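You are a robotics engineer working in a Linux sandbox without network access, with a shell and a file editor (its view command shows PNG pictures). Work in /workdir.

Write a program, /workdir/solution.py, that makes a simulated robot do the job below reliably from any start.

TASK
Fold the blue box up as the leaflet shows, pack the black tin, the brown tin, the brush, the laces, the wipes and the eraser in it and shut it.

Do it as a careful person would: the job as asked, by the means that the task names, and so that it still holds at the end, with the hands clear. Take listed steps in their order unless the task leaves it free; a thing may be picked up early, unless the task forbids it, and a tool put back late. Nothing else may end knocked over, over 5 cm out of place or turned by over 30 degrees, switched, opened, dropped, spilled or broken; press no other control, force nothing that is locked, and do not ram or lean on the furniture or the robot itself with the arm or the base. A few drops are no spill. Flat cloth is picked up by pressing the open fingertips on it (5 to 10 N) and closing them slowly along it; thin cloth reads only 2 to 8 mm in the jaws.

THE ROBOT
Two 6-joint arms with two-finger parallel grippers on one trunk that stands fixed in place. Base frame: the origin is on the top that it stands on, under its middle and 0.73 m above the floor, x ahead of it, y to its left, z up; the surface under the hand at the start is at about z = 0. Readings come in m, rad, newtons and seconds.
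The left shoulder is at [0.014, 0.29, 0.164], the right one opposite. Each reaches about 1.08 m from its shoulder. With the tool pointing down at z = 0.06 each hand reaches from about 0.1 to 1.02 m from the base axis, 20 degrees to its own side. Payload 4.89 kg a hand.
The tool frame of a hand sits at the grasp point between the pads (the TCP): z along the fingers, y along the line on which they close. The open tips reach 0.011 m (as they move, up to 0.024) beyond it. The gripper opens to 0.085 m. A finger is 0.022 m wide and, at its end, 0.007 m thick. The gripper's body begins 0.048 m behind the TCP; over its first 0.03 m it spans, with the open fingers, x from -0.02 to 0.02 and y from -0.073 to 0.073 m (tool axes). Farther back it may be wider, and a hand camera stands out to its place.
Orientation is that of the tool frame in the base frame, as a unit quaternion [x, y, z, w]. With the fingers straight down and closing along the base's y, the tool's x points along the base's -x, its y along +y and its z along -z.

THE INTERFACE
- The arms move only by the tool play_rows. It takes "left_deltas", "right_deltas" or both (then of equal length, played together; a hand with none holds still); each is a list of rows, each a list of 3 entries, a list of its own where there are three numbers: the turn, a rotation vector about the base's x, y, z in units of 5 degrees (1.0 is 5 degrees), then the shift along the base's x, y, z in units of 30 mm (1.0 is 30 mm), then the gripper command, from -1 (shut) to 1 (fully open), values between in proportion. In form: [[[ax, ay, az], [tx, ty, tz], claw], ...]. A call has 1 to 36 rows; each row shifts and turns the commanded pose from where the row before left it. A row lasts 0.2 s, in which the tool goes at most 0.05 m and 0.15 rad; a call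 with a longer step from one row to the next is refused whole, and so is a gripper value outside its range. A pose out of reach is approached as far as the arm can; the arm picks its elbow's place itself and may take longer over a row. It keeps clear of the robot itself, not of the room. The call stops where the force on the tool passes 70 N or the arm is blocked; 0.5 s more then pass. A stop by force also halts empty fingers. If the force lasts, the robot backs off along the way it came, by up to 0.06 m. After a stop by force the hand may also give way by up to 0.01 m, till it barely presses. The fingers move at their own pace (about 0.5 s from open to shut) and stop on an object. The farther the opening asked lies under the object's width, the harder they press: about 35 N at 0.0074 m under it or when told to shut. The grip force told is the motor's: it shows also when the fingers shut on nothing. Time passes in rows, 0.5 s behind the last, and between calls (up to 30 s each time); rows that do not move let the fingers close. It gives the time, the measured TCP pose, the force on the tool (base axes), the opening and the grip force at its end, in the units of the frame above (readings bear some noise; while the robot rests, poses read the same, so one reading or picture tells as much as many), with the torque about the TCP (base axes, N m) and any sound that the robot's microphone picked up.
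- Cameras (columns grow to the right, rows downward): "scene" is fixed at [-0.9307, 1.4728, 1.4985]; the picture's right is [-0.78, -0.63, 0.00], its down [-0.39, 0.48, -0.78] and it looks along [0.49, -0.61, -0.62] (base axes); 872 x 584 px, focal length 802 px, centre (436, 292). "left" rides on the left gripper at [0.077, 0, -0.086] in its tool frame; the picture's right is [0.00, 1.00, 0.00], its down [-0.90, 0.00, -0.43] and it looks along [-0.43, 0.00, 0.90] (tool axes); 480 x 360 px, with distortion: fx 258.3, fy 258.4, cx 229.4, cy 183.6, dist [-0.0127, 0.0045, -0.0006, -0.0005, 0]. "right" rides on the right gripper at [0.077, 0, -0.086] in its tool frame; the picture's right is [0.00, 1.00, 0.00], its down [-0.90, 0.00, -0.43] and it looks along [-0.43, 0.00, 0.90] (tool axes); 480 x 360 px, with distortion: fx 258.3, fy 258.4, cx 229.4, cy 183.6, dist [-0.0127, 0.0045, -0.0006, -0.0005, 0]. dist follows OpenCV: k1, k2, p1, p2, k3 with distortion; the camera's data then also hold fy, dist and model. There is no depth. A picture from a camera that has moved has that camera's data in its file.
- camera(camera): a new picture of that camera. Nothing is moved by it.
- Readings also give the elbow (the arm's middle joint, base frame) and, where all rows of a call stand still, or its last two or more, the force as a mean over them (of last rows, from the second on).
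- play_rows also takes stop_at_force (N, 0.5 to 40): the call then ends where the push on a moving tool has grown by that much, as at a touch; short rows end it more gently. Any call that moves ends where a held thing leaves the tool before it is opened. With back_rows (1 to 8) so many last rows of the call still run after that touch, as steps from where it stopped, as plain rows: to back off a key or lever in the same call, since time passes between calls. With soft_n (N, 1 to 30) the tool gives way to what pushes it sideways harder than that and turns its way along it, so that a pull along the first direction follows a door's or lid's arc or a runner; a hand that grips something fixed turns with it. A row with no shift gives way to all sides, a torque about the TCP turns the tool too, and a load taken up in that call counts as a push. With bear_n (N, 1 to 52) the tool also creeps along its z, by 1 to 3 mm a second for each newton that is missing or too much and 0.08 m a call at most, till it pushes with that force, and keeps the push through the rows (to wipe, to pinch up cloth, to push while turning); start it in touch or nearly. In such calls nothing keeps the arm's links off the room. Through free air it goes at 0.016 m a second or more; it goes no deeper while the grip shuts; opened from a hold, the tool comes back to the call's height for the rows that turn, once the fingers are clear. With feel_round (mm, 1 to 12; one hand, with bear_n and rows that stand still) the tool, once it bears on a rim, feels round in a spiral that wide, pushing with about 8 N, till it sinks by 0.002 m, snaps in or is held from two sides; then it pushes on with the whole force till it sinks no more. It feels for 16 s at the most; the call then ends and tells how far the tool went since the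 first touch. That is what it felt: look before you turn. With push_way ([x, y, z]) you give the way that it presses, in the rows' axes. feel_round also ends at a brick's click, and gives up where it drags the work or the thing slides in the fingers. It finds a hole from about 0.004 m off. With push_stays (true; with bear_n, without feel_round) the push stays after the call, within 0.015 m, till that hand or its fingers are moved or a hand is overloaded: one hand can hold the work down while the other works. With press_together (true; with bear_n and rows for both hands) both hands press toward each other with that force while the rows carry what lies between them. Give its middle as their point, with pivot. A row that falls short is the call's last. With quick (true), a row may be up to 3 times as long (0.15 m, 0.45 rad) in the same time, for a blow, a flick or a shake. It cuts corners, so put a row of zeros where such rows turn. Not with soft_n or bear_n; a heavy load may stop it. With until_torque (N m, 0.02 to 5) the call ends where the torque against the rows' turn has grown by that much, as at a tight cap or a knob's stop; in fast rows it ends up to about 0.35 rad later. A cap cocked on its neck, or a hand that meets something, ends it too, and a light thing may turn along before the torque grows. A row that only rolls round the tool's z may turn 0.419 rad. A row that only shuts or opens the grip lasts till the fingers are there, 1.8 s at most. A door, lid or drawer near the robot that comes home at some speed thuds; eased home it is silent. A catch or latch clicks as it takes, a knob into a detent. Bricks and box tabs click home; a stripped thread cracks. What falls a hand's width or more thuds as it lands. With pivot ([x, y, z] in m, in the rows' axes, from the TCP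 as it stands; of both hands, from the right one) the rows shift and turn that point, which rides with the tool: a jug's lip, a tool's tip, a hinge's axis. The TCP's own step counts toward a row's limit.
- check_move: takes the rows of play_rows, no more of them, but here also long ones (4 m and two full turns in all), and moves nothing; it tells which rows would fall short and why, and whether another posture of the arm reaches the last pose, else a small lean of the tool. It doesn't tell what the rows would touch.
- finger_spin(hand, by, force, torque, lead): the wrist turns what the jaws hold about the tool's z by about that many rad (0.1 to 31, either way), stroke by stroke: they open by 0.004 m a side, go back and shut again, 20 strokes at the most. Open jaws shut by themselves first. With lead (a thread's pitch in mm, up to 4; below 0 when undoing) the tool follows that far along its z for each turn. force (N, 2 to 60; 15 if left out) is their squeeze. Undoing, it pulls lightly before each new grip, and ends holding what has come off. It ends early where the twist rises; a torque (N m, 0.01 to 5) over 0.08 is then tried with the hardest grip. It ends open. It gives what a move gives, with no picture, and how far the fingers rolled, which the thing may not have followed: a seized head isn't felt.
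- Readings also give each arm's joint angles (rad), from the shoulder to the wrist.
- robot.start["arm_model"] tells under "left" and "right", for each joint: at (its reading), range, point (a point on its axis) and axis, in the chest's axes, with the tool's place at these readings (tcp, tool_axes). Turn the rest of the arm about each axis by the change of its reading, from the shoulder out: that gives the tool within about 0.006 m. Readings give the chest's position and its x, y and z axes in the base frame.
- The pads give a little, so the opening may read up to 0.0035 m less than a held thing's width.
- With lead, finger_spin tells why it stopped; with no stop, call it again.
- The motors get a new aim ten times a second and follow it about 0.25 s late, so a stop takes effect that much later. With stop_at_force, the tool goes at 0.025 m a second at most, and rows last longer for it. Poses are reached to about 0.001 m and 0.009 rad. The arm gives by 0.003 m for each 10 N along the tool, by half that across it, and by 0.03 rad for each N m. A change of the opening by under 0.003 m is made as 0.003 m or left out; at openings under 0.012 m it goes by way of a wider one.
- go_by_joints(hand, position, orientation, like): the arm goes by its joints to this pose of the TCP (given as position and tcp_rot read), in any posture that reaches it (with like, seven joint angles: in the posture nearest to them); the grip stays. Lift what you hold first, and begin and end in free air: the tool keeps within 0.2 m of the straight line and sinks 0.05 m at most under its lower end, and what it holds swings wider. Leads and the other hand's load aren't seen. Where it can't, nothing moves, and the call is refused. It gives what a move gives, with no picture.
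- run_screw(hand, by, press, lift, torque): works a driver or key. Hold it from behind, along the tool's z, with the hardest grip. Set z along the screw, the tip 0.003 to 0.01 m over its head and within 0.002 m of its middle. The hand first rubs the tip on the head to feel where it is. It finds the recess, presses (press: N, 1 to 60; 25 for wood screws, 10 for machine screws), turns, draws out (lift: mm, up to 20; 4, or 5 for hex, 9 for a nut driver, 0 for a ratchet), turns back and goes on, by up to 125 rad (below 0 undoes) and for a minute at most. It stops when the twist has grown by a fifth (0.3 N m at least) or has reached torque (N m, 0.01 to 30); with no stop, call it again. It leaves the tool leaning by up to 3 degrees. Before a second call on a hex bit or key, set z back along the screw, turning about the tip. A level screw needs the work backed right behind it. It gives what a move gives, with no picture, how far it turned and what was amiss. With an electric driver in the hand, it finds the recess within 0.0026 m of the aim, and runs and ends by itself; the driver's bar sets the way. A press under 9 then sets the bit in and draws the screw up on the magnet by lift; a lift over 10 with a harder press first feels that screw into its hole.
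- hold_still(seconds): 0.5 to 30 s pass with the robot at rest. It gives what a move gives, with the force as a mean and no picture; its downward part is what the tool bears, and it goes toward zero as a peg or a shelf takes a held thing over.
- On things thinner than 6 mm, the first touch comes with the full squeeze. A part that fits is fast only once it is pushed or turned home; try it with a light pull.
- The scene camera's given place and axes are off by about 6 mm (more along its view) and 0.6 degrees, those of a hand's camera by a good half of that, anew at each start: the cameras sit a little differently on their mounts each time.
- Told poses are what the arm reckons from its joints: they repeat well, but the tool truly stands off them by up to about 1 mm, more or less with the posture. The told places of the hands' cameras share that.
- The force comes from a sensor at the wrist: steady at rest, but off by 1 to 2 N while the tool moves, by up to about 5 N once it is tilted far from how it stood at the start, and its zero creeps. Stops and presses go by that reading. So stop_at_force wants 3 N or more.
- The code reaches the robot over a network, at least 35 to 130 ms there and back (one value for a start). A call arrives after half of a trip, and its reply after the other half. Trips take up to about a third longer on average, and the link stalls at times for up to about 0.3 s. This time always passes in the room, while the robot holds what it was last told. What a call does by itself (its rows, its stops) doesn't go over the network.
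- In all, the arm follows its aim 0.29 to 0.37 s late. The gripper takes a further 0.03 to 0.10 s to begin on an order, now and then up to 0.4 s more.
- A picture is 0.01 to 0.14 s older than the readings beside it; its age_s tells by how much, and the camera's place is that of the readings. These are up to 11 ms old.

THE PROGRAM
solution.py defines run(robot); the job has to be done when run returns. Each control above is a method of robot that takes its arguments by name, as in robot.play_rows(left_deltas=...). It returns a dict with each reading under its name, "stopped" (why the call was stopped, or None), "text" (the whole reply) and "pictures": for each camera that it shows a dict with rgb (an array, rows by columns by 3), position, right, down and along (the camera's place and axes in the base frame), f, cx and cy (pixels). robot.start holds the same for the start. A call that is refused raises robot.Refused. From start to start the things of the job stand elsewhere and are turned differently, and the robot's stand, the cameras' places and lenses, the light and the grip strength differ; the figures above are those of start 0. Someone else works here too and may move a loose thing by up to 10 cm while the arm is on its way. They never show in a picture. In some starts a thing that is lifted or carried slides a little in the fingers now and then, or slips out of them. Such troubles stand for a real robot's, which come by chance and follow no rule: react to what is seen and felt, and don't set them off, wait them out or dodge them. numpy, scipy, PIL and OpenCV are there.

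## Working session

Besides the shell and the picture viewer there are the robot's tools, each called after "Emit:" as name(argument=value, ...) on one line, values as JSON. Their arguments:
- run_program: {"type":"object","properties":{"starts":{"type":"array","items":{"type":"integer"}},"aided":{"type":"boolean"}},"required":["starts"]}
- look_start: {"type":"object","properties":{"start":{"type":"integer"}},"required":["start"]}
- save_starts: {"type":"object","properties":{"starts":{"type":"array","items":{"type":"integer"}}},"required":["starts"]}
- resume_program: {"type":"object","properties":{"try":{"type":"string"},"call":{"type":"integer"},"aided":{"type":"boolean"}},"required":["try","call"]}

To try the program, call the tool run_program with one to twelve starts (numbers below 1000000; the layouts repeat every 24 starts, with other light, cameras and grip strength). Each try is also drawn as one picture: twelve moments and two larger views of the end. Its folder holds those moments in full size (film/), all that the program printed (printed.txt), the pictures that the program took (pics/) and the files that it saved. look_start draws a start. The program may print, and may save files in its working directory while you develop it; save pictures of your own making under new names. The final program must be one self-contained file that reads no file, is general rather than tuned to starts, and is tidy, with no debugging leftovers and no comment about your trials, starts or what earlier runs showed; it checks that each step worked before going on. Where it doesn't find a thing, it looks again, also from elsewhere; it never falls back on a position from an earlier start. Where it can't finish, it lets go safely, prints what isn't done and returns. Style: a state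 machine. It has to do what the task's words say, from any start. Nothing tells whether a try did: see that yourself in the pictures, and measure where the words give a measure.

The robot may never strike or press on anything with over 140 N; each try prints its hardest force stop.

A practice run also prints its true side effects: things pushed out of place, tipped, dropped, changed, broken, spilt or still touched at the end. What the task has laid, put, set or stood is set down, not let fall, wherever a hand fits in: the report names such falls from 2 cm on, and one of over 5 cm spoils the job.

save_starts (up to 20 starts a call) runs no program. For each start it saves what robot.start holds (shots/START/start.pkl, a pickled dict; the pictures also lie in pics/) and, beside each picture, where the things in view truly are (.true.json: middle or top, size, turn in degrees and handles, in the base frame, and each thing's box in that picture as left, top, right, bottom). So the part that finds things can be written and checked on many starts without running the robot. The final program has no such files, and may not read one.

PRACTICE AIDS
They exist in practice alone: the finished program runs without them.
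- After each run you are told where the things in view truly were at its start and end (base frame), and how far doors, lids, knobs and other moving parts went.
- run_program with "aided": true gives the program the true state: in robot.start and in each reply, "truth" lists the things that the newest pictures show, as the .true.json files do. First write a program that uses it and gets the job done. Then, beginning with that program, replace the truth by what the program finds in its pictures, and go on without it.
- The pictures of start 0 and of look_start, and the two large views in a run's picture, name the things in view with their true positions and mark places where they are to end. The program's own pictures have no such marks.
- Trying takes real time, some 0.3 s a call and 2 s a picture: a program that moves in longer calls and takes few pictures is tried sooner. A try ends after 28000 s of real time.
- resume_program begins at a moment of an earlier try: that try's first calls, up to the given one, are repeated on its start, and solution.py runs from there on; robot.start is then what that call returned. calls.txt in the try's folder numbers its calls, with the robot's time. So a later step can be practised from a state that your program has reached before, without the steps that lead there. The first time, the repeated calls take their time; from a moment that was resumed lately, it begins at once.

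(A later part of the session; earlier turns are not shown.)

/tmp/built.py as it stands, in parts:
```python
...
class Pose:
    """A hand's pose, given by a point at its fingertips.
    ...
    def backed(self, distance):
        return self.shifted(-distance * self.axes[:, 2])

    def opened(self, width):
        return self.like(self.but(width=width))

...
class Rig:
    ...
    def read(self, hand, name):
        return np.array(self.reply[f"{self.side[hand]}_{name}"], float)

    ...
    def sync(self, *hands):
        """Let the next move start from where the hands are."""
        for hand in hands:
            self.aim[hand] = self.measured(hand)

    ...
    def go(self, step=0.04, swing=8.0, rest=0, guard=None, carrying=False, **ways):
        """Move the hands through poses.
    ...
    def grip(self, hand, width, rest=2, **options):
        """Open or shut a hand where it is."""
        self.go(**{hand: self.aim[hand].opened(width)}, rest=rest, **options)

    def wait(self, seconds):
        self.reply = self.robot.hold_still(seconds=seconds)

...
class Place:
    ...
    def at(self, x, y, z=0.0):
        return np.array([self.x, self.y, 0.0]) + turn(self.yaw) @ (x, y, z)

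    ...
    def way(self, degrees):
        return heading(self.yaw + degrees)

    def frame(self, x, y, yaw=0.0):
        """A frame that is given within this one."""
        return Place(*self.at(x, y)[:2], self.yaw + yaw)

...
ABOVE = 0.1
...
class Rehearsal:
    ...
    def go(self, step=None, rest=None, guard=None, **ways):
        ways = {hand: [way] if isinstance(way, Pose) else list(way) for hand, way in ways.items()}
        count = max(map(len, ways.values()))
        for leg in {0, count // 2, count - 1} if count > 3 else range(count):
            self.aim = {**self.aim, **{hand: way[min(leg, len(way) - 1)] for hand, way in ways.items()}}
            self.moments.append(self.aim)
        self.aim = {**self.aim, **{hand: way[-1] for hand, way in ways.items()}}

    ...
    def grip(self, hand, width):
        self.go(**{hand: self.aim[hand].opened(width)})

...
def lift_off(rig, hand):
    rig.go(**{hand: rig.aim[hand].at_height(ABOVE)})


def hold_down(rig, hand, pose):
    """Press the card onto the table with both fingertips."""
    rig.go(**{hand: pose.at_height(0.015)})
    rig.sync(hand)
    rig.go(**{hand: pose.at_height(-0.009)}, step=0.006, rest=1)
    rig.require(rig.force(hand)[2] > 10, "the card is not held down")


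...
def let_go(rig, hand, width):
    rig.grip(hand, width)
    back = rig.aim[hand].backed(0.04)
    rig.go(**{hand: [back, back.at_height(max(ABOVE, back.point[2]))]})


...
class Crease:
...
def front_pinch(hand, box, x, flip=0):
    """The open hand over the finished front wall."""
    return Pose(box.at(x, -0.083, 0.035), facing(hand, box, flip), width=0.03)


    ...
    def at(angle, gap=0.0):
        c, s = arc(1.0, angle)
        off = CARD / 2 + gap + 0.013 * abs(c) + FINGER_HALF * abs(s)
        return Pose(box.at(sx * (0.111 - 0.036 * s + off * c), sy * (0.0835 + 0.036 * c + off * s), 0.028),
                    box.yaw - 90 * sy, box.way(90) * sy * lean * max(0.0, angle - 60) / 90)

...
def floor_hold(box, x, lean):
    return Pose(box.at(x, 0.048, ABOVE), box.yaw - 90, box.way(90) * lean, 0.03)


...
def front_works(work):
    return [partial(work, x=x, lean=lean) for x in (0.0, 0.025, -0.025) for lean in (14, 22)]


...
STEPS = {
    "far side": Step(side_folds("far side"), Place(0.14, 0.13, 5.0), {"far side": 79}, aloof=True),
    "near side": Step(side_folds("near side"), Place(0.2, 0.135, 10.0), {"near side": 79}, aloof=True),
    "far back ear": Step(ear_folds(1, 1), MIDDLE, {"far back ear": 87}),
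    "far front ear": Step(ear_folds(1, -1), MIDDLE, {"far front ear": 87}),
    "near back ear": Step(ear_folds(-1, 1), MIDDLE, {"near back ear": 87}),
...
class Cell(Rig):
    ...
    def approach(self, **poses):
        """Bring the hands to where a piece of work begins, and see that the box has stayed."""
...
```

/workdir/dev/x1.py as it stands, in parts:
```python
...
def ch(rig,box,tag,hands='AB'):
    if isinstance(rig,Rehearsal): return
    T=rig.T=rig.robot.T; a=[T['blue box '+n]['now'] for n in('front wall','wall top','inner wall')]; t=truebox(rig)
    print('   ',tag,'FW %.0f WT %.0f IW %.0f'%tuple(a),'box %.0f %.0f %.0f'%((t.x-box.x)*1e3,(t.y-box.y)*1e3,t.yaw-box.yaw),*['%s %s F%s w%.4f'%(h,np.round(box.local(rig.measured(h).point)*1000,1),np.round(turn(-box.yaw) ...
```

```bash
cd /workdir && cat src/e_sight.py
```

```text
# ---------------------------------------------------------------------------------------------
# Sight, with the two hand cameras.

LEAST_SHOWN = {"red": 0.45, "green": 0.45, "white": 0.55, "metal": 0.25, "wood": 0.38}
COLOURS = list(LEAST_SHOWN)
TINS = ("black tin", "brown tin")
DEBUG = None


def robot_balls(aim, hand):
    """Balls that cover what a hand's camera can see of the robot."""
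    pose = aim[hand]
    half = pose.width / 2
    finger = [(s * (half + 0.006), h, 0.0135) for s in (-1, 1) for h in (0.001, 0.01, 0.02, 0.032, 0.044)]
    finger += [(s * (a * half + b), h, r) for s in (-1, 1) for a, b, h, r in (
        (0.9, 0.018, 0.052, 0.018), (0.7, 0.032, 0.064, 0.019), (0.5, 0.043, 0.075, 0.02), (0.3, 0.052, 0.087, 0.022),
        (0.3, 0.016, 0.07, 0.02))]
    own = [(*(pose.tcp + pose.axes @ (0, y, pose.lever[2] - h)), r) for y, h, r in finger]
    fixed = [(ARM_BASE[0], s * ARM_BASE[1], z, r) for s in (-1, 1)
             for z, r in ((0.0, 0.079), (0.04, 0.075), (0.1, 0.07), (0.16, 0.07))]
    fixed += [(0, 0, 0.02, 0.056), (0, 0, 0.06, 0.04)] + [(x, 0, 0.1, 0.036) for x in np.arange(-0.11, 0.06, 0.027)]
    fixed += [(0, 0, z, 0.021) for z in np.arange(0.12, 0.5, 0.025)]
    arms = [arm_balls(h, aim[h])[0] + (0, 0, 0, 0.017) for h in "AB"]
    return np.concatenate([own, fixed, hand_balls(aim[other(hand)]), arms[0][:16], arms[1][:16],
                           arms["AB".index(other(hand))][16:]])


class View:
    """A picture, and the place that it was taken from.

    mount is the camera's error on its mount: a shift (m) and a turn (degrees) in its own axes.
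    """

    def __init__(self, picture, mirror, hand, mount, balls):
        self.hand, self.mount = hand, mount
        self.rgb = cv2.GaussianBlur(np.asarray(picture["rgb"], np.float32), (0, 0), 0.6)
        self.position = mirror @ picture["position"]
        self.axes = mirror @ np.array([picture["right"], picture["down"], picture["along"]]).T
        self.focal = np.array([picture["f"], picture.get("fy", picture["f"])])
        self.centre = np.array([picture["cx"], picture["cy"]])
        self.dist = picture.get("dist", np.zeros(5))
        self.clear = self.unhidden(balls)

    def unhidden(self, balls):
        rows, columns = self.rgb.shape[:2]
        pixels = np.stack(np.meshgrid(np.arange(1, columns, 3), np.arange(1, rows, 3)), axis=-1)
        rays = np.concatenate([(pixels - self.centre) / self.focal, np.ones((*pixels.shape[:2], 1))], axis=-1)
        rays /= np.linalg.norm(rays, axis=-1, keepdims=True)
        centres = (balls[:, :3] - self.position) @ self.axes
        tangents = np.sqrt(np.maximum((centres ** 2).sum(axis=1) - balls[:, 3] ** 2, 1e-9))
        clear = (rays @ centres.T < tangents).all(axis=-1).astype(np.float32)
        clear = cv2.resize(clear, (columns, rows), interpolation=cv2.INTER_NEAREST)
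        return cv2.erode(clear, np.ones((5, 5)), borderValue=0)

    def project(self, points):
        """Pixels of points; those behind the camera come to lie far outside the picture."""
        local = ((points - self.position) @ self.axes - self.mount[:3]) @ rotation(self.mount[3:])
        depth = np.maximum(local[..., 2], 1e-3)
        x, y = local[..., 0] / depth, local[..., 1] / depth
        k1, k2, p1, p2, k3 = self.dist
        r2 = np.minimum(x * x + y * y, 1.6)
        gain = 1 + r2 * (k1 + r2 * (k2 + r2 * k3))
        near = r2 < 1.6
        u = x * gain + near * (2 * p1 * x * y + p2 * (r2 + 2 * x * x))
        v = y * gain + near * (2 * p2 * x * y + p1 * (r2 + 2 * y * y))
        return np.clip(np.stack([u, v], axis=-1) * self.focal + self.centre, -2e4, 2e4)

    def cast(self, points, z=0.0):
        """Where points seem to lie on a level plane."""
        rays = points - self.position
        return self.position + rays * ((z - self.position[2]) / np.minimum(rays[..., 2:], -0.02))

    @cached_property
    def colours(self):
        """For each colour that matters, how much each pixel has it, from 0 to 1."""
        red, green, blue = cv2.split(self.rgb)
        warm, purple = contrast(red, blue), contrast(red, green) + contrast(blue, green)
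        found = {"blue": ramp(-warm, 0.08, 0.2) * ramp(contrast(blue, green), 0.03, 0.09),
                 "red": ramp(purple, 0.05, 0.13) * ramp(warm, 0.05, 0.12), "green": ramp(-purple, 0.16, 0.24)}
        plain = (1 - found["blue"]) * (1 - found["red"]) * (1 - found["green"])
        found["white"] = plain * ramp(-warm, -0.19, -0.13) * ramp(green, 90, 140)
        found["wood"] = plain * ramp(warm, 0.06, 0.16) * ramp(green, 50, 80)
        found["metal"] = plain
        return found

    @cached_property
    def slopes(self):
        return edge_tensor(self.rgb)


def contrast(a, b):
    return (a - b) / (a + b + 12)


def edge_tensor(rgb):
    """How fast the colour changes at each pixel: the squares along columns and rows, and their product."""
    tone = np.sqrt(rgb + 10)
    du, dv = (cv2.Sobel(tone, -1, *way, scale=1 / 8) for way in ((1, 0), (0, 1)))
    return np.stack([(du * du).sum(axis=-1), (dv * dv).sum(axis=-1), (du * dv).sum(axis=-1)], axis=-1)


def ramp(value, low, high):
    return np.clip((value - low) / (high - low), 0, 1).astype(np.float32)


def sample(image, pixels):
    """An image's values at pixels (any shape with a last axis of two); 0 outside."""
    grid = np.asarray(pixels, np.float32)
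    values = cv2.remap(image, grid if grid.ndim == 3 else grid[:, None], None, cv2.INTER_LINEAR)
    return values if grid.ndim == 3 else values[:, 0]


class Grid:
    """Square cells over a part of the table: x down the rows, y along the columns."""

    def __init__(self, low, high, cell):
        self.low, self.cell = np.array(low), cell
        self.xy = np.stack(np.meshgrid(*(np.arange(a, b, cell) for a, b in zip(low, high)), indexing="ij"), axis=-1)

    def points(self, z):
        return np.concatenate([self.xy, np.full((*self.xy.shape[:2], 1), z)], axis=-1)

    def cells(self, points):
        """The columns and rows of points."""
        return (points[..., 1::-1] - self.low[::-1]) / self.cell

    def stamp(self, polygons, radius):
        """A square image, of a radius in m, of polygons given about its middle."""
        half = math.ceil(radius / self.cell)
        image = np.zeros((2 * half + 1, 2 * half + 1), np.uint8)
        for polygon in polygons:
            cv2.fillPoly(image, [np.int32(np.round((np.array(polygon)[:, 1::-1] / self.cell + half) * 16))], 1, shift=4)
        return image.astype(np.float32)

    def peak(self, score):
        index = np.unravel_index(np.argmax(score), score.shape)
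        return float(score[index]), self.xy[index]


def match(image, stamp):
    return cv2.filter2D(image, -1, stamp, borderType=cv2.BORDER_CONSTANT)


def find_carton(views, carton, turns, reach):
    """Roughly where the box lies, within a reach of the given one and turned by one of the turns."""
    middle = np.array([carton.place.x, carton.place.y])
    grid = Grid(middle - reach - 0.42, middle + reach + 0.42, 0.006)
    signs = []
    for view in views:
        pixels = view.project(grid.points(CARD))
        signs.append((2 * sample(view.colours["blue"], pixels) - 1) * sample(view.clear, pixels))
    within = np.abs(grid.xy - middle).max(axis=-1) <= reach
    best = (-np.inf, None)
    for by in turns:
        turned = carton.moved(replace(carton.place, yaw=carton.place.yaw + by))
        score = 0.0
        for view, sign in zip(views, signs):
            shape = grid.stamp([view.cast(turned.corners(name), CARD)[:, :2] - middle for name in PANELS], 0.42)
            score = score + match(sign, 2 * shape - cv2.dilate(shape, np.ones((9, 9))))
        value, (x, y) = grid.peak(np.where(within, score, -np.inf))
        best = max(best, (value, Place(x, y, turned.place.yaw)), key=lambda pair: pair[0])
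    return carton.moved(best[1])


def silhouette(view, carton):
    """An image of the card's faces as a camera should see them, and each panel's face height."""
    image = np.zeros(view.clear.shape, np.uint8)
    faces = {}
    for name, (axes, origin) in carton.frames.items():
        faces[name] = CARD if (view.position - origin) @ axes[:, 2] > 0 else 0.0
        for z in {faces[name], CARD / 2}:
            cv2.fillPoly(image, [np.int32(np.round(view.project(carton.corners(name, z)) * 16))], 1, shift=4)
    return image.astype(np.float32), faces


def outline_marks(name, spacing=0.005):
    """Points along a panel's outline in its flat coordinates, and the outward normals there."""
    outline = np.array(PANELS[name].outline)
    following = np.roll(outline, -1, axis=0)
    sense = np.sign((outline[:, 0] * following[:, 1] - outline[:, 1] * following[:, 0]).sum())
    marks = []
    for a, b in zip(outline, following):
        length = np.linalg.norm(b - a)
        if length > 0.012:
            normal = sense * np.array([b[1] - a[1], a[0] - b[0]]) / length
            marks += [(*(a + (b - a) * t / length), *normal)
                      for t in np.linspace(0.004, length - 0.004, round(length / spacing))]
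    return np.array(marks)


MARKS = {name: outline_marks(name) for name in PANELS}


def mark_pixels(view, carton, faces, shift=(0.0, 0.0)):
    """Pixels of all outline marks, shifted along their normals and their tangents."""
    points = []
    for name, marks in MARKS.items():
        axes, origin = carton.frames[name]
        flat = marks[:, :2] + shift[0] * marks[:, 2:] + shift[1] * marks[:, :1:-1] * (-1, 1)
        points.append(np.c_[flat, np.full(len(flat), faces[name])] @ axes.T + origin)
    return view.project(np.concatenate(points))


def card_edges(view, carton, search):
    """Where the card's edge is seen, within search pixels of the marks on its silhouette.

    Gives the panels' faces, and for the marks: which were looked for, which were found, the edge's
    pixels and its normals.
    """
    image, faces = silhouette(view, carton)
    pixels = mark_pixels(view, carton, faces)
    tangents = mark_pixels(view, carton, faces, (0.0, 0.001)) - pixels
    normals = tangents[:, ::-1] * (1, -1) / (np.linalg.norm(tangents, axis=1, keepdims=True) + 1e-9)
    normals *= np.sign(((mark_pixels(view, carton, faces, (0.001, 0.0)) - pixels) * normals).sum(axis=1))[:, None]
    offsets = np.arange(-search - 3, search + 3.1, 0.5)
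    lines = pixels[:, None] + offsets[:, None] * normals[:, None]
    model = sample(image, lines)
    sought = ((sample(view.clear, lines).min(axis=1) > 0.5) & (model[:, (offsets > 2.4) & (offsets < 6)].max(axis=1) < 0.5)
              & (model[:, (offsets < -0.9) & (offsets > -4)].min(axis=1) > 0.5))
    tint, blue = sample(view.rgb[..., 2] - view.rgb[..., 0], lines), sample(view.colours["blue"], lines)
    fall = tint[:, 4:-8] - tint[:, 8:-4]
    edge = (blue[:, 2:-10] > 0.6) & (blue[:, 10:-2] < 0.3)
    at = np.clip(np.argmax(fall * edge / (1 + np.abs(offsets[6:-6]) / (2 * search)), axis=1), 1, fall.shape[1] - 2)
    every = np.arange(len(at))
    before, top, after = fall[every, at - 1], fall[every, at], fall[every, at + 1]
    fine = np.clip(0.5 * (before - after) / np.minimum(before - 2 * top + after, -1e-3), -1, 1)
    found = sought & edge[every, at] & (top > 12)
    return faces, sought, found, pixels + (offsets[6 + at] + 0.5 * fine)[:, None] * normals, normals


def fit_carton(views, carton, loose=(), calibrate=False):
    """Fit the box's place, the loose panels' angles and, if asked, the cameras' mounts to the views.

    Gives the box and the share of its outline that is seen where it should be.
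    """
    mounts = list({view.hand: view.mount for view in views}.values()) if calibrate else []
    start = np.r_[carton.place.x, carton.place.y, carton.place.yaw, [carton.angle(name) for name in loose],
                  *mounts]
    spread = np.r_[0.03, 0.03, 10.0, [3.0] * len(loose), ([0.003] * 3 + [0.35] * 3) * len(mounts)]

    def apply(values):
        for mount, part in zip(mounts, values[3 + len(loose):].reshape(-1, 6)):
            mount[:] = part
        return carton.moved(Place(*values[:3])).bent(dict(zip(loose, values[3:])))

    values = start.copy()
    for search in (12, 8, 5, 3, 3):
        edges = [card_edges(view, apply(values), search) for view in views]

        def misses(trial):
            model = apply(trial)
            return np.concatenate([((mark_pixels(view, model, faces) - seen) * normals).sum(axis=1)[found]
                                   for view, (faces, _, found, seen, normals) in zip(views, edges)])

        miss = misses(values)
        slopes = np.array([(misses(values + 0.01 * row) - miss) / 0.01 for row in np.diag(spread)]).T
        step = np.zeros(len(values))
        for scale in np.geomspace(search, max(0.5, search / 6), 5):
            weights = 0.5 / (1 + ((miss + slopes @ step) / scale) ** 2) ** 2
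            step = -np.linalg.solve(slopes.T * weights @ slopes + np.eye(len(values)),
                                    slopes.T * weights @ miss + (values - start) / spread)
        values = values + step * spread
    fitting = (np.abs(misses(values)) < 1.5).sum()
    return apply(values), fitting / max(40, sum(sought.sum() for _, sought, *_ in edges))


class TopView:
    """The views blended on the plane of the items' tops: edges by direction, and colours."""

    def __init__(self, views, grid):
        self.grid = grid
        seen, edges, colours = 0.0, 0.0, {}
        for view in views:
            pixels = view.project(grid.points(0.02))
            clear = cv2.erode(sample(view.clear, pixels), np.ones((3, 3)))
            yy, xx, xy = cv2.split(edge_tensor(cv2.GaussianBlur(sample(view.rgb, pixels), (0, 0), 0.7)))
            edges = edges + np.array([xx - yy, 2 * xy]) * clear / (xx + yy + 0.12)
            seen = seen + clear
            for name, image in view.colours.items():
                colours[name] = colours.get(name, 0.0) + sample(image, pixels) * clear
        self.edges = np.float32(edges / np.maximum(seen + 0.3, 1.3) * 1.3)
        self.colours = {name: image / np.maximum(seen, 0.5) for name, image in colours.items()}

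    def guesses(self, kind, allowed, count=3):
        """The likeliest places of an item among the allowed cells."""
        grid, (points, normals) = self.grid, kind.marks
        radius = kind.length / 2 + 0.008
        turns = [0] if kind.round else range(-90, 90, 6)
        scores = []
        for yaw in turns:
            outline, ways = points @ turn(yaw).T, normals @ turn(yaw).T
            inside = grid.stamp([0.85 * outline], radius)
            stamps = np.zeros((2, *inside.shape), np.float32)
            rows, columns = np.round(outline[:, :2].T / grid.cell).astype(int) + len(inside) // 2
            np.add.at(stamps, (0, rows, columns), ways[:, 0] ** 2 - ways[:, 1] ** 2)
            np.add.at(stamps, (1, rows, columns), 2 * ways[:, 0] * ways[:, 1])
            edge = sum(map(match, self.edges, stamps)) / len(points)
            scores.append(edge * match(self.colours[kind.colour], inside / inside.sum()))
        score, places = np.max(scores, axis=0) * allowed, []
        for _ in range(count):
            index = np.unravel_index(np.argmax(score), score.shape)
            places.append(Place(*grid.xy[index], turns[np.argmax([s[index] for s in scores])]))
            score = score * (np.linalg.norm(grid.xy - grid.xy[index], axis=-1) > 0.008)
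        return places


def item_edges(view, kind, places):
    """How clearly the marks of an item's outline show at each place (rows of x, y, yaw), and which are in view."""
    points, normals = kind.marks
    turns = np.array([turn(yaw) for yaw in places[:, 2]])
    points = np.einsum("pij,mj->pmi", turns, points) + (places * (1, 1, 0) + UP * kind.height)[:, None]
    normals = np.einsum("pij,mj->pmi", turns, normals)
    seen = sample(view.clear, view.project(points)) > 0.5
    if kind.round:
        ring, inner, outer = (np.sqrt(sample(view.rgb, view.project(points + by * normals)).mean(axis=-1) + 10)
                              for by in (0.0, -0.0025, 0.0025))
        return seen * np.maximum(ring - (inner + outer) / 2, 0), seen

    def across(marks):
        pixels = view.project(marks)
        u, v = np.moveaxis(view.project(marks + 0.001 * np.cross(UP, normals)) - pixels, -1, 0)
        uu, vv, uv = np.moveaxis(sample(view.slopes, pixels), -1, 0)
        return np.sqrt(np.abs(v * v * uu + u * u * vv - 2 * u * v * uv) / (u * u + v * v + 1e-9))

    facing = ((view.position - points) * normals).sum(axis=-1) > 0
    return seen * (across(points) + 0.5 * facing * across(points * (1, 1, 0))), seen


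def fit_item(views, kind, place):
    """Fit an item's place to the views. Gives the place, and how well its outline shows there, from 0 to 1."""
    best = np.array([place.x, place.y, place.yaw])
    spins = [0] if kind.round else [0, -1, 1]
    pattern = np.array(list(itertools.product((0, -1, 1, -2, 2), (0, -1, 1, -2, 2), spins)), float)
    for size in (0.0015, 0.0007, 0.0004):
        places = best + pattern * (size, size, size * 1500)
        strength, seen = np.array([item_edges(view, kind, places) for view in views]).swapaxes(0, 1)
        index = np.argmax((strength / (strength + 1.5)).sum(axis=(0, 2)))
        best = places[index]
    shown = (strength / (strength + 0.3)).sum(axis=0)[index] / np.maximum(seen.sum(axis=0)[index], 1)
    return Place(*best), float(np.sort(shown)[:len(shown) // 2].mean())


def warmth(views, place):
    """How brown a tin's label is, in the view with the least glare."""
    kind, most = KINDS[TINS[0]], -1.0
    points = place.at(0.0, 0.0, kind.height) + np.concatenate([part * kind.marks[0] for part in (0.3, 0.55, 0.75)])
    for view in views:
        pixels = view.project(points)
        if sample(view.clear, pixels).min() > 0.5:
            red, _, blue = np.median(sample(view.rgb, pixels), axis=0)
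            most = max(most, contrast(red, blue))
    return most


def find_items(views, room, names, low, high):
    """The places of those named items that are seen between two corners, clear of the room's other things."""
    grid = Grid(np.subtract(low, 0.05), np.add(high, 0.05), 0.0025)
    top = TopView(views, grid)
    within = ((grid.xy > low) & (grid.xy < high)).all(axis=-1)
    others = {name: place for name, place in room.items.items() if name not in names}
    found = {}
    for name in sorted(names, key=lambda name: COLOURS.index(KINDS[name].colour)):
        kind = KINDS[name]
        free = Room(room.leaflet, None, {**others, **found}).distance(grid.points(0.01).reshape(-1, 3)) > 0.01
        fits = []
        for guess in top.guesses(kind, within & free.reshape(within.shape)):
            place, shown = fit_item(views, kind, guess)
            inside = place.at(0, 0) + 0.7 * kind.marks[0] @ turn(place.yaw).T
            colour = sample(top.colours[kind.colour], grid.cells(inside)).mean()
            fits.append((shown * min(1.0, colour / 0.75), place))
        score, place = max(fits, key=lambda fit: fit[0])
        if DEBUG is not None: DEBUG.append((name, score))
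        if score > LEAST_SHOWN[kind.colour]:
            found[name] = place
    if set(TINS) <= set(names):
        tins = sorted((found.pop(name) for name in TINS if name in found), key=partial(warmth, views))
        lone_brown = len(tins) == 1 and warmth(views, tins[0]) > 0.165
        found.update(zip(TINS[::-1] if lone_brown else TINS, tins))
    return found


def find_leaflet(views):
    """The leaflet's place, by the white line of its foot; None where there is none."""
    grid = Grid((-0.35, -0.45), (0.7, 0.7), 0.003)
    paper, seen = 0.0, 0.0
    for view in views:
        pixels = view.project(grid.points(0.0))
        paper = paper + sample(view.colours["white"] * view.clear, pixels)
        seen = seen + sample(view.clear, pixels)
    paper = (2 * paper - seen) / np.maximum(seen, 1.0)
    best = (0.3, None)
    for yaw in itertools.chain(range(-30, 31), range(150, 211)):
        def strip(near, half):
            return grid.stamp([np.array([(near, -half, 0), (0.008, -half, 0), (0.008, half, 0), (near, half, 0)])
                               @ turn(yaw).T], 0.25)
        foot, about = strip(0.0015, LEAFLET_HALF), strip(-0.008, LEAFLET_HALF + 0.025)
        behind = (grid.xy[..., 0] < 0.1) == (yaw > 90)
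        value, (x, y) = grid.peak(match(paper, (2 * foot - about) / about.sum()) * behind)
        best = max(best, (value, Place(x, y, yaw)), key=lambda pair: pair[0])
    if DEBUG is not None: DEBUG.append(('leaflet', best[0]))
    return best[1]
```

```bash
cd /workdir && for f in dbg.py log.py cfg.py x1.py x2.py resume.py build.py sim.py mont.py; do echo "### $f"; cat dev/$f; done
```

```text
### dbg.py

# ---------------------------------------------------------------- dev helpers
import pickle
np.set_printoptions(precision=4,suppress=True,linewidth=200)
SHORT={'front wall':'FW','back wall':'BW','wall top':'WT','inner wall':'IW','lid':'LID','lid flap':'FLAP','left lid wing':'LW','right lid wing':'RW'}
def things(rig,reply=None):
    t=(reply or rig.reply).get('truth') or []
    rig.T=getattr(rig,'T',{})
    t=[x for x in t if x['name']!='leaflet' or abs(x['centre'][1])<.6]
    for x in t: rig.T[x['name']]=x
    return {x['name']:x for x in t}
def snap(rig,*cams,save=None):
    T={}
    for c in cams or ('scene',):
        c=rig.side.get(c,c); r=rig.robot.camera(camera=c); T.update(things(rig,r))
        if save: pickle.dump((dict(r['pictures'][c]),r.get('truth')),open(save+'_'+c+'.pkl','wb'))
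    return T
def angs(T):
    b=T.get('blue box')
    return ('box %s %s %s '%(b['centre'],b['yaw'],b['tilt']) if b else '')+' '.join('%s:%g'%(SHORT.get(n[9:],''.join(k[0] for k in n[9:].split()).upper()),t['now']) for n,t in sorted(T.items()) if 'now' in t and n.startswith('blue') and abs(t['now'])>0.5)
def see(rig,*cams): print('   ',angs(snap(rig,*cams)))
def truebox(rig):
    b=rig.T['blue box']; m=rig.mirror[1,1]
    return Place(b['centre'][0],b['centre'][1]*m,wrap(b['yaw'] if m>0 else 180-b['yaw']))
def show(rig,box,tag,hands='AB'):
    snd=[l for l in rig.reply['text'].split('\n') if 'sound' in l or 'click' in l or 'hear' in l or 'short' in l]
    print(tag,*['%s %s F%s w%.4f'%(h,np.round(box.local(rig.measured(h).point)*1000,1),np.round(turn(-box.yaw)@rig.force(h),1),rig.opening(h)) for h in hands],snd or '','|',angs(things(rig)))

TN={}
def trueitems(rig):
    m=rig.mirror[1,1]; out={}
    for n in KINDS:
        t=rig.T.get(TN.get(n,n))
        if t: out[n]=Place(t['centre'][0],t['centre'][1]*m,0.0 if 'tin' in n else wrap(t['yaw']*m,180))
    return out
def trueleaflet(rig):
    t=rig.T.get('leaflet'); m=rig.mirror[1,1]
    if not t: return None
    p=Place(t['centre'][0],t['centre'][1]*m,wrap((t['yaw']+90)*m)); q=p.at(-0.0965,0)
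    return Place(q[0],q[1],p.yaw)
def why(room,moments):
    best=(9,)
    for i,poses in enumerate(moments):
        bodies=[]
        for hand,pose in poses.items():
            f=hand_balls(pose); arm,reach=arm_balls(hand,pose); bodies.append(np.concatenate([f,arm]))
            balls=np.concatenate([f,arm[3:]]); up=f[f[:,3]>.01]
            a=robot_distance(balls[:,:3])-balls[:,3]; b=room.distance(balls[:,:3])-balls[:,3]
            for n,g in (('reach',reach),('robot%d'%a.argmin(),a.min()),('room%d'%b.argmin(),b.min()),('table',(up[:,2]-up[:,3]).min()),('own arm',ball_gap(f,arm[:8]))):
                best=min(best,(round(float(g),4),hand,n,i,len(moments)))
        if len(bodies)==2:
            a,b=bodies; d=np.linalg.norm(a[:,None,:3]-b[None,:,:3],axis=2)-a[:,None,3]-b[None,:,3]-.008
            best=min(best,(round(float(d.min()),4),'AB',str(tuple(int(k) for k in np.unravel_index(d.argmin(),d.shape))),i,len(moments)))
    return best
### log.py

# ---------------------------------------------------------------- logging wrappers (dev)
import time as _t
LOG=[]; STOP_AFTER=None
class Spy:
    def __init__(s,robot): s.r=robot; s.start=robot.start; s.Refused=robot.Refused; s.n=0; s.T={}; s.now={}; s.note(robot.start)
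    def note(s,r):
        if r.get('truth'):
            s.now={x['name']:x for x in r['truth'] if x['name']!='leaflet' or abs(x['centre'][1])<.6}; s.T.update(s.now)
        if 't' in r: s.t=r['t']
    def __getattr__(s,k):
        f=getattr(s.r,k)
        def g(**kw):
            r=f(**kw); s.n+=1; s.note(r)
            if r.get('stopped') and 'force' not in r['stopped'] or r.get('heard'): print('    call',s.n,k,r.get('stopped'),r.get('heard'))
            return r
        return g
_pic=Cell.picture
def picture(self,hand,level=0.0):
    v=_pic(self,hand,level); v.truth=dict(self.robot.T); v.now=list(self.robot.now); return v
Cell.picture=picture
def pack_view(v): return dict(hand=v.hand,mount=v.mount.copy(),rgb=np.uint8(v.rgb+.5),position=v.position,axes=v.axes,focal=v.focal,centre=v.centre,dist=v.dist,clear=v.clear>.5)
def plain(c): return (tuple(map(float,astuple(c.place))),dict(c.angles))
def boxerr(cell,c):
    if 'blue box' not in cell.robot.T: return ''
    cell.T=cell.robot.T; t=truebox(cell); return 'err(%.1f %.1f %.1f)'%((c.place.x-t.x)*1e3,(c.place.y-t.y)*1e3,wrap(c.place.yaw-t.yaw))
def keep(kind,cell,views,expected):
    LOG.append(dict(kind=kind,subject=JOB.subject,views=[pack_view(v) for v in views],truth=dict(cell.robot.T),expected=plain(expected),mirrored=cell.mirrored,items={n:astuple(p) for n,p in cell.room.items.items()}))
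_see=Cell.see_box
def see_box(self,expected,*a,**k):
    r=_see(self,expected,*a,**k); keep('look',self,r[0],expected); c=self.room.carton
    print('    look %.0f,%.0f,%.1f share %.2f'%(c.place.x*1e3,c.place.y*1e3,c.place.yaw,r[1]),boxerr(self,c),'|',angs(self.robot.T).split(' ',4)[-1]); return r
Cell.see_box=see_box
def glance(self,hands):
    keep('glance',self,[self.picture(h) for h in hands],self.room.carton)
Cell.glance=glance
_si=Cell.see_item
def see_item(self,hand,name,place):
    global DEBUG
    DEBUG=[]; r=_si(self,hand,name,place); sc=DEBUG[-1][1]; DEBUG=None; self.T=self.robot.T; t=trueitems(self).get(name)
    print('    see',name,'score %.2f'%sc,r and 'off(%.1f %.1f %.1f)'%((r.x-place.x)*1e3,(r.y-place.y)*1e3,r.yaw-place.yaw),r and t and 'err(%.1f %.1f %.1f)'%((r.x-t.x)*1e3,(r.y-t.y)*1e3,0 if 'tin' in name else wrap(r.yaw-t.yaw,180))); return r
Cell.see_item=see_item
def traced(name):
    f=getattr(Job,name)
    def g(self):
        if name not in('decide','check'): print('[%d t%.0f]'%(self.cell.robot.n,self.cell.robot.t),name,self.subject or '',flush=True)
        r=f(self)
        if name=='survey':
            c=self.cell; c.T=c.robot.T; T=trueitems(c)
            print('    box',boxerr(c,c.room.carton),'leaflet',c.room.leaflet and np.round(astuple(c.room.leaflet),3),{n:round(float(np.hypot(p.x-T[n].x,p.y-T[n].y))*1e3) if n in T else '' for n,p in c.room.items.items()})
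        if name=='decide':
            c=self.cell; SAVED[c.robot.n]=dict(left=list(self.left),far=self.far,mirrored=c.mirrored,mounts={h:m.copy() for h,m in c.mounts.items()},leaflet=c.room.leaflet and astuple(c.room.leaflet),carton=plain(c.room.carton),items={n:astuple(p) for n,p in c.room.items.items()},widths={h:p.width for h,p in c.aim.items()})
            if STOP_AFTER and STOP_AFTER not in self.left: return State.DONE
        return r
    setattr(Job,name,g)
SAVED={}; RESUME=None
for _s in State:
    if _s is not State.DONE: traced(_s.name.lower())
def run(robot):
    global JOB
    JOB=Job(Spy(robot))
    if RESUME:
        n,d=RESUME; c=JOB.cell; c.robot.n=n; c.set_sides(d['mirrored']); c.mounts={h:np.array(m) for h,m in d['mounts'].items()}; JOB.left=d['left']; JOB.far=d['far']
        c.aim={h:p.opened(d['widths'][h]) for h,p in c.aim.items()}
        c.room=Room(d['leaflet'] and Place(*d['leaflet']),Carton(Place(*d['carton'][0]),d['carton'][1]),{n:Place(*p) for n,p in d['items'].items()}); Job.survey=lambda self: State.PLAN
    try: JOB.run()
    finally:
        pickle.dump(SAVED,open('saved.pkl','wb'))
        if LOG and JOB.cell.robot.T: pickle.dump(LOG,open('log.pkl','wb'))
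### cfg.py
RESUME=(453,{'left': ['tabs', 'far wing', 'near wing', 'flap', 'black tin', 'brown tin', 'brush', 'laces', 'wipes', 'eraser', 'lid'], 'far': 0.45, 'mirrored': False, 'mounts': {'A': [-0.003083202762167874, 0.0016319995589224594, 3.121152845475112e-05, -0.06840997438297279, -0.4433839365797183, 0.0662211395826479], 'B': [0.0004397538013570589, 0.00013964825069294343, -0.008260904395344543, 0.01652315918850443, -0.14660321789452468, 0.052016116042419486]}, 'leaflet': [0.5020000000000008, 0.16500000000000054, -4], 'carton': [[0.20375149392363526, 0.016843030215497896, 7.525410055510712], {'far side': 78.36225645470988, 'near side': 77.3173198061577, 'far back ear': 87, 'far front ear': 87, 'near back ear': 87, 'near front ear': 87, 'wall top': 5, 'inner wall': 21, 'front wall': 50}], 'items': {'brush': [0.04000000000000012, -0.16370000000000504, -76.2], 'laces': [0.3652000000000007, -0.4791000000000118, 0.0], 'wipes': [0.30370000000000064, -0.3449000000000147, 44.85], 'black tin': [0.3657000000000007, -0.4045000000000134, 0.0], 'brown tin': [0.41500000000000076, -0.3377000000000148, 0.0], 'eraser': [0.36500000000000016, -0.2696999999999998, -0.5999999999999943]}, 'widths': {'A': 0.0, 'B': 0.0}})
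STOP_AFTER='tabs'
### x1.py
Cell.glance=lambda self,hands:[self.picture(h) for h in hands]
def ch(rig,box,tag,hands='AB'):
    if isinstance(rig,Rehearsal): return
    T=rig.T=rig.robot.T; a=[T['blue box '+n]['now'] for n in('front wall','wall top','inner wall')]; t=truebox(rig)
    print('   ',tag,'FW %.0f WT %.0f IW %.0f'%tuple(a),'box %.0f %.0f %.0f'%((t.x-box.x)*1e3,(t.y-box.y)*1e3,t.yaw-box.yaw),*['%s %s F%s w%.4f'%(h,np.round(box.local(rig.measured(h).point)*1000,1),np.round(turn(-box.yaw)@rig.force(h)),rig.opening(h)) for h in hands])
### x2.py
def lock_front_wall(rig, box, x, lean):
    def inner(y, z):
        return Pose(box.at(-0.02, y, z), box.yaw, width=0.03, offset=(0.0, 0.015))
    def outer(width, y, z):
        return Pose(box.at(-0.02, y, z), box.yaw, width=width, offset=(0.0, -width / 2))
    def press(z,y=-0.081):
        return Pose(box.at(0.075, y, z), box.yaw - 180, box.way(0) * 20)
    hold = floor_hold(box, x, lean)
    rig.approach(A=hold, B=inner(-0.165, 0.14))
    hold_down(rig, "A", hold)
    rig.go(B=inner(-0.165, 0.085))
    rig.sync("B")
    rig.go(B=[inner(-0.1, 0.088), inner(-0.075, 0.088), inner(-0.064, 0.078), inner(-0.061, 0.066)], step=0.008)
    rig.go(B=inner(-0.061, .032), step=0.004, rest=2); ch(rig,box,'down','B')
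    for width in (0.026, 0.022):
        rig.go(B=outer(width, -0.0895, 0.017 + width / 2), step=0.004, rest=3); ch(rig,box,width,'B')
    lift_off(rig, "A")
    rig.go(A=[Pose(box.at(0.1, 0.06, ABOVE), box.yaw - 180), press(ABOVE), press(0.072)])
    rig.sync("A"); ch(rig,box,'ready')
    for z in (.058,.053,.049,.046,.043): rig.go(A=press(z), step=0.002, rest=2); ch(rig,box,z,'A')
    rig.wait(8); ch(rig,box,'dwell')
    rig.go(A=press(.068)); ch(rig,box,'off')
    for width in (0.018, 0.014, 0.007):
        rig.go(B=outer(width, max(-0.0895, -0.083 - width / 2), 0.017 + width / 2), step=0.004, rest=3); ch(rig,box,width,'B')
    for z in (.053,.049,.046,.043): rig.go(A=press(z), step=0.002, rest=2); ch(rig,box,z)
    lift_off(rig, "A"); ch(rig,box,'off','B')
    let_go(rig, "B", 0.03); ch(rig,box,'end','')
STEPS['tabs']=replace(STEPS['tabs'],variants=front_works(lock_front_wall))
### resume.py
import sys,glob,pickle,numpy as np
# usage: resume.py RUN CALL [STOP_AFTER] -> dev/cfg.py
run=glob.glob('/workdir/runs/%s*'%sys.argv[1])[0]; D=pickle.load(open(run+'/saved.pkl','rb'))
if len(sys.argv)<3: print({n:d['left'][:1] for n,d in D.items()}); sys.exit()
def pl(x):
    if isinstance(x,dict): return {k:pl(v) for k,v in x.items()}
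    if isinstance(x,(list,tuple,np.ndarray)): return [pl(v) for v in x]
    return x.item() if isinstance(x,np.generic) else x
open('/workdir/dev/cfg.py','w').write('RESUME=(%s,%r)\nSTOP_AFTER=%r\n'%(sys.argv[2],pl(D[int(sys.argv[2])]),sys.argv[3] if len(sys.argv)>3 else None))
### build.py
import glob,sys,types
def load(*extra):
    src=''.join(open(f).read() for f in sorted(glob.glob('/workdir/src/*.py')))+''.join(open('/workdir/dev/'+e).read() for e in extra)
    open('/tmp/built.py','w').write(src)
    m=types.ModuleType('sol'); sys.modules['sol']=m; exec(compile(src,'/tmp/built.py','exec'),m.__dict__); return m
if __name__=='__main__':
    load(*sys.argv[1:]); open('/workdir/solution.py','w').write(open('/tmp/built.py').read())
### sim.py
"""offline dry run of the whole job on a kinematic stand-in (vision replaced by expectation)"""
import sys,time; sys.path.insert(0,'/workdir/dev')
import build,data,fake,numpy as np
S=build.load('dbg.py')
def dry(s,verbose=False):
    r=data.R(data.survey(s)[1]); rob=fake.Fake(None); job=S.Job(rob); c=job.cell
    def measured(h): return c.aim[h] if getattr(c,'on',0) else S.Rig.measured(c,h)
    c.measured=measured; c.on=1
    c.picture=lambda *a,**k:None; c.glance=lambda *a:None
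    req=c.require
    c.require=lambda cond,why: req(cond,why) if any(k in why for k in('free way','room')) else None
    def survey():
        c.go(**{h:c.aim[h].at_height(.38) for h in 'AB'}); c.go(A=S.sighting('A',(.22,.2),0,.52,22),B=S.sighting('B',(.22,-.2),0,.52,22))
        c.room=S.Room(carton=S.Carton(S.truebox(r)))
        for v in S.SURVEY: c.look(*v)
        c.room=S.Room(S.trueleaflet(r),c.room.carton,S.trueitems(r))
        if verbose: c.see_box(c.room.carton,.42)
    c.survey=survey
    tr=c.travel
    def travel(hand,goal,make_way=True):
        st=c.aim[hand].like(goal); o=c.aim[S.other(hand)]
        try: return tr(hand,goal,make_way)
        except S.Trouble:
            P=lambda p:'(%.3f %.3f %.3f y%.0f l%.0f w%.3f)'%(*p.point,p.yaw,np.linalg.norm(p.lean),p.width)
            still={S.other(hand):o}; keep=c.aim; c.aim={hand:st,**still}
            res=[(c.room.least_gap(c.steps({hand:w},.025,12.),-1,o),w) for w in S.routes(hand,st,goal)]; g,w=max(res,key=lambda r:r[0])
            print('   ',hand,P(st),P(goal),'other',P(o),'load',bool(c.room.load),'ends %.4f %.4f best %.4f'%(c.room.gap(o,**{hand:st}),c.room.gap(**{hand:goal}),g),S.why(c.room,[{**m,**still} for m in c.steps({hand:w},.025,12.)]))
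            c.aim=keep; raise
    c.travel=travel
    S.fit_carton=lambda v,e,*a,**k:(e,1.0); S.judge=lambda v,e,*a,**k:(e,None)
    c.see_item=lambda h,n,p:p; c.holds=lambda:c.room.load is not None
    job.recover=lambda:S.State.DONE
    t=time.time(); job.run(); print(s,'left',job.left[:1],'calls',rob.calls,'rows',rob.n,'%.0fs'%(time.time()-t),flush=True)
for s in eval(sys.argv[1]): dry(s,True)
### mont.py
import sys,glob,cv2,numpy as np
# usage: mont.py run [pattern] [cols] [scale] [first:last]
run=glob.glob('/workdir/runs/%s*'%sys.argv[1])[0]
pat=sys.argv[2] if len(sys.argv)>2 else '*'
cols=int(sys.argv[3]) if len(sys.argv)>3 else 3
sc=float(sys.argv[4]) if len(sys.argv)>4 else 1
fs=[f for f in sorted(glob.glob(run+'/pics/%s.png'%pat),key=lambda f:int(f.split('/')[-1].split('_')[0])) if '/000_' not in f]
if len(sys.argv)>5: fs=eval('fs[%s]'%sys.argv[5])
W,H=int(480*sc),int(360*sc); ims=[]
for f in fs:
    im=cv2.imread(f)
    if im.shape[1]>480: im=im[:,47:-47]
    im=cv2.resize(im,(W,H),interpolation=cv2.INTER_AREA if im.shape[1]>W else cv2.INTER_CUBIC); cv2.putText(im,f.split('/')[-1][:-4],(4,16),0,0.55,(0,0,255),2); ims.append(im)
while len(ims)%cols: ims.append(np.zeros((H,W,3),'u1'))
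cv2.imwrite('/tmp/a.jpg',np.vstack([np.hstack(ims[i:i+cols]) for i in range(0,len(ims),cols)]),[1,90])
```

```bash
cd /workdir && cat > dev/x2.py <<'EOF'
def lock_front_wall(rig, box, x, lean):
    def inner(y, z):
        return Pose(box.at(-0.02, y, z), box.yaw, width=0.03, offset=(0.0, 0.015))
    def outer(width, y, z):
        return Pose(box.at(-0.02, y, z), box.yaw, width=width, offset=(0.0, -width / 2))
    def press(z,y=-0.076):
        return Pose(box.at(0.075, y, z), box.yaw - 180, box.way(0) * 20)
    hold = floor_hold(box, x, lean)
    rig.approach(A=hold, B=inner(-0.165, 0.14))
    hold_down(rig, "A", hold)
    rig.go(B=inner(-0.165, 0.085))
    rig.sync("B")
    rig.go(B=[inner(-0.1, 0.088), inner(-0.075, 0.088), inner(-0.064, 0.078), inner(-0.061, 0.066)], step=0.008)
    for z in (.056,.048,.04,.032):
        rig.go(B=inner(-0.061, z), step=0.004, rest=1); ch(rig,box,'down','B')
    for width in (0.026, 0.022,0.018, 0.014, 0.007):
        rig.go(B=outer(width, max(-0.0895, -0.083 - width / 2), 0.017 + width / 2), step=0.004, rest=3); ch(rig,box,width,'B')
    lift_off(rig, "A")
    rig.go(A=[Pose(box.at(0.1, 0.06, ABOVE), box.yaw - 180), press(ABOVE), press(0.066)])
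    rig.sync("A"); ch(rig,box,'ready')
    for z in (.053,.049,.046,.043): rig.go(A=press(z), step=0.002, rest=2); ch(rig,box,z)
    rig.grip('B',.03); ch(rig,box,'B open')
    rig.wait(8); ch(rig,box,'dwell')
    lift_off(rig, "A"); ch(rig,box,'off','B')
    let_go(rig, "B", 0.03); ch(rig,box,'end','')
    if isinstance(rig,Rehearsal): return
    b2=box.frame(0,-.05,5)
    for a,b in ((box,b2),(b2,box)):
        p=front_pinch('B',a,0.0)
        rig.go(B=p.backed(.04)); rig.sync('B'); rig.go(B=p,step=.015); rig.grip('B',.007); ch(rig,a,'pinch','B'); print(rig.read('B','grip_force'))
        rig.go(B=front_pinch('B',b,0.0).opened(.007),step=.015,rest=1); ch(rig,b,'dragged','B')
        let_go(rig,'B',.03); ch(rig,b,'free','')
STEPS['tabs']=replace(STEPS['tabs'],variants=front_works(lock_front_wall))
EOF
python dev/build.py dbg.py log.py cfg.py x1.py x2.py
```

```text
(no output)
```

Emit:
resume_program(try="057_start0", call=453, aided=true)

```text
start 0: the program ran to its end; ended at 900 s after 53 calls; force stops 0; side effects: none; picture: runs/060_start0/film.png
truly, at the start (base frame, m): blue box middle [0.109, 0.234, 0.002], turned -3.0 degrees; black tin middle [0.142, -0.034, 0.011], turned 91.0 degrees; brown tin middle [0.181, -0.202, 0.011], turned 78.0 degrees; brush middle [0.04, -0.164, 0.012], turned 104.0 degrees; laces middle [0.312, 0.073, 0.009], turned -51.0 degrees; wipes middle [0.165, -0.287, 0.01], turned 71.0 degrees; eraser middle [0.246, -0.071, 0.009], turned 2.0 degrees; leaflet middle [0.596, 0.155, 0.133], turned -93.0 degrees; finished boot middle [0.637, -0.36, 0.045], turned -82.0 degrees; blue box right front ear middle [0.237, 0.115, 0.002], turned to -0.0 degrees (shut 90.0, open 0.0)
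truly, at the end (base frame, m): blue box middle [0.214, 0.067, 0.002], turned 8.0 degrees; black tin middle [0.365, -0.405, 0.011], turned 92.0 degrees; blue box inside top [0.214, 0.068, 0.003], turned 8.0 degrees; brown tin middle [0.414, -0.339, 0.011], turned 72.0 degrees; brush middle [0.04, -0.164, 0.012], turned 104.0 degrees; laces middle [0.365, -0.48, 0.009], turned 0.0 degrees; wipes middle [0.304, -0.345, 0.01], turned 45.0 degrees; eraser middle [0.365, -0.27, 0.009], turned 0.0 degrees; blue box inner wall middle [0.232, -0.062, 0.043], turned to 68.7 degrees (shut 90.0, open 0.0); blue box left front ear middle [0.144, -0.033, 0.033], turned to 79.5 degrees (shut 90.0, open 0.0); blue box left side middle [0.103, 0.051, 0.028], turned to 78.0 degrees (shut 90.0, open 0.0); blue box right front ear middle [0.308, -0.006, 0.033], turned to 85.6 degrees (shut 90.0, open 0.0); blue box left back ear middle [0.12, 0.139, 0.034], turned to 87.1 degrees (shut 90.0, open 0.0); blue box front wall middle [0.23, -0.045, 0.008], turned to 14.8 degrees (shut 90.0, open 0.0); blue box right side middle [0.325, 0.082, 0.028], turned to 79.2 degrees (shut 90.0, open 0.0); blue box wall top middle [0.234, -0.072, 0.018], turned to 35.4 degrees (shut 90.0, open 0.0)
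truly, parts that move: blue box right front ear turns from 90 (shut) to 0 (open) degrees: -0 at the start, -0 to 91.1 on the way, 85.6 at the end; blue box inner wall turns from 90 (shut) to 0 (open) degrees: 26.1 at the start, 26.1 to 122.3 on the way, 68.7 at the end; blue box left back ear turns from 90 (shut) to 0 (open) degrees: 88.1 at the start, 87.1 to 88.1 on the way, 87.1 at the end; blue box right back ear turns from 90 (shut) to 0 (open) degrees: 85.5 at the start, 84.7 to 85.5 on the way, 84.7 at the end; blue box left side turns from 90 (shut) to 0 (open) degrees: 77.8 at the start, 77.8 to 88.4 on the way, 78 at the end; blue box right side turns from 90 (shut) to 0 (open) degrees: 78.6 at the start, 78.6 to 88.3 on the way, 79.2 at the end; blue box wall top turns from 90 (shut) to 0 (open) degrees: 1 at the start, 1 to 69.6 on the way, 35.4 at the end; blue box left front ear turns from 90 (shut) to 0 (open) degrees: 87.2 at the start, 77.7 to 91.1 on the way, 79.5 at the end
fold tabs
    down FW 89 WT 9 IW 86 box 0 -1 0 B [-18.7 -60.3  60. ] F[-1.  1.  9.] w0.0304
    down FW 89 WT 9 IW 92 box 0 -1 0 B [-18.6 -58.9  56. ] F[-4.  1. 20.] w0.0316
    down FW 90 WT 10 IW 102 box 0 -1 0 B [-18.4 -58.3  49.9] F[-4.  2. 26.] w0.0325
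    down FW 90 WT 14 IW 109 box 0 -1 0 B [-18.5 -58.2  43.6] F[-4.  1. 31.] w0.0341
    0.026 FW 90 WT 23 IW 112 box 0 -1 0 B [-18.1 -87.9  39.4] F[-4. -2. 27.] w0.0291
    0.022 FW 90 WT 30 IW 113 box 0 -1 0 B [-17.7 -88.2  36. ] F[-3. -2. 20.] w0.0236
    0.018 FW 90 WT 38 IW 117 box 0 -1 0 B [-17.6 -88.8  31.7] F[-0. -0. 16.] w0.0195
    0.014 FW 90 WT 43 IW 122 box 0 -1 0 B [-17.7 -88.5  28.5] F[-1.  1. 12.] w0.0152
    0.007 FW 90 WT 54 IW 122 box 0 -1 0 B [-17.5 -87.2  26.4] F[ 0. -6. 17.] w0.0105
    call 473 play_rows stopped in row 3 (left hand): the held thing left the tool; the commanded pose is now the measured one None
    ready FW 90 WT 59 IW 120 box 0 -1 0 A [ 75.6 -76.4  66.6] F[-0. -0.  0.] w0.0000 B [-17.7 -87.6  25.7] F[-0.  0. -0.] w0.0093
    0.053 FW 90 WT 60 IW 120 box 1 -1 -1 A [ 75.  -75.2  56. ] F[-2.  2. 10.] w0.0000 B [-17.6 -87.8  25.7] F[-0. -1.  0.] w0.0093
    0.049 FW 90 WT 60 IW 119 box 1 -1 -1 A [ 75.2 -75.7  55.7] F[-5.  4. 21.] w0.0000 B [-17.5 -87.8  25.7] F[ 0. -2. -0.] w0.0093
    0.046 FW 90 WT 61 IW 118 box 1 -1 -1 A [ 75.4 -76.   55.5] F[-6.  4. 29.] w0.0000 B [-17.3 -87.9  25.6] F[ 1. -2.  0.] w0.0096
    0.043 FW 90 WT 68 IW 112 box 2 -1 -1 A [ 75.6 -76.   54.9] F[-7.  6. 35.] w0.0000 B [-17.2 -87.9  25.6] F[ 2. -3.  0.] w0.0096
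    B open FW 90 WT 70 IW 109 box 2 -1 -1 A [ 75.8 -76.7  54.7] F[-5.  3. 34.] w0.0000 B [-17.7 -87.   26. ] F[-0.  0. -0.] w0.0301
    dwell FW 90 WT 70 IW 109 box 3 -1 -2 A [ 76.4 -76.8  54.5] F[-2.  2. 33.] w0.0000 B [-17.7 -87.   26. ] F[-0.  0.  0.] w0.0301
    off FW 88 WT 56 IW 98 box 3 -3 -1 B [-17.7 -87.   26.7] F[-0.  1.  2.] w0.0301
    end FW 86 WT 45 IW 86 box -1 -16 -2
    pinch FW 90 WT 54 IW 119 box 18 1 0 B [ -0.4 -83.2  34.4] F[ 0. -0.  0.] w0.0112
14.4
    dragged FW 90 WT 57 IW 120 box 18 4 -1 B [ -0.8 -82.9  34.4] F[-1.  0. -0.] w0.0096
    free FW 67 WT 39 IW 71 box 18 2 -1
    pinch FW 1 WT 36 IW 73 box 6 52 0 B [  0.  -83.4  35.4] F[-1. -1.  4.] w0.0084
4.0
    dragged FW 1 WT 36 IW 74 box 10 49 0 B [  0.5 -84.2  35.3] F[ 0. -2.  3.] w0.0084
    free FW 15 WT 35 IW 69 box 10 50 0
    look 231,19,8.1 share 0.27 err(16.6 -47.9 0.1) | 8.0 0 FW:14.8 IW:68.7 LBE:87.1 LFE:79.5 LS:78 RBE:84.7 RFE:85.6 RS:79.2 WT:35.4
```

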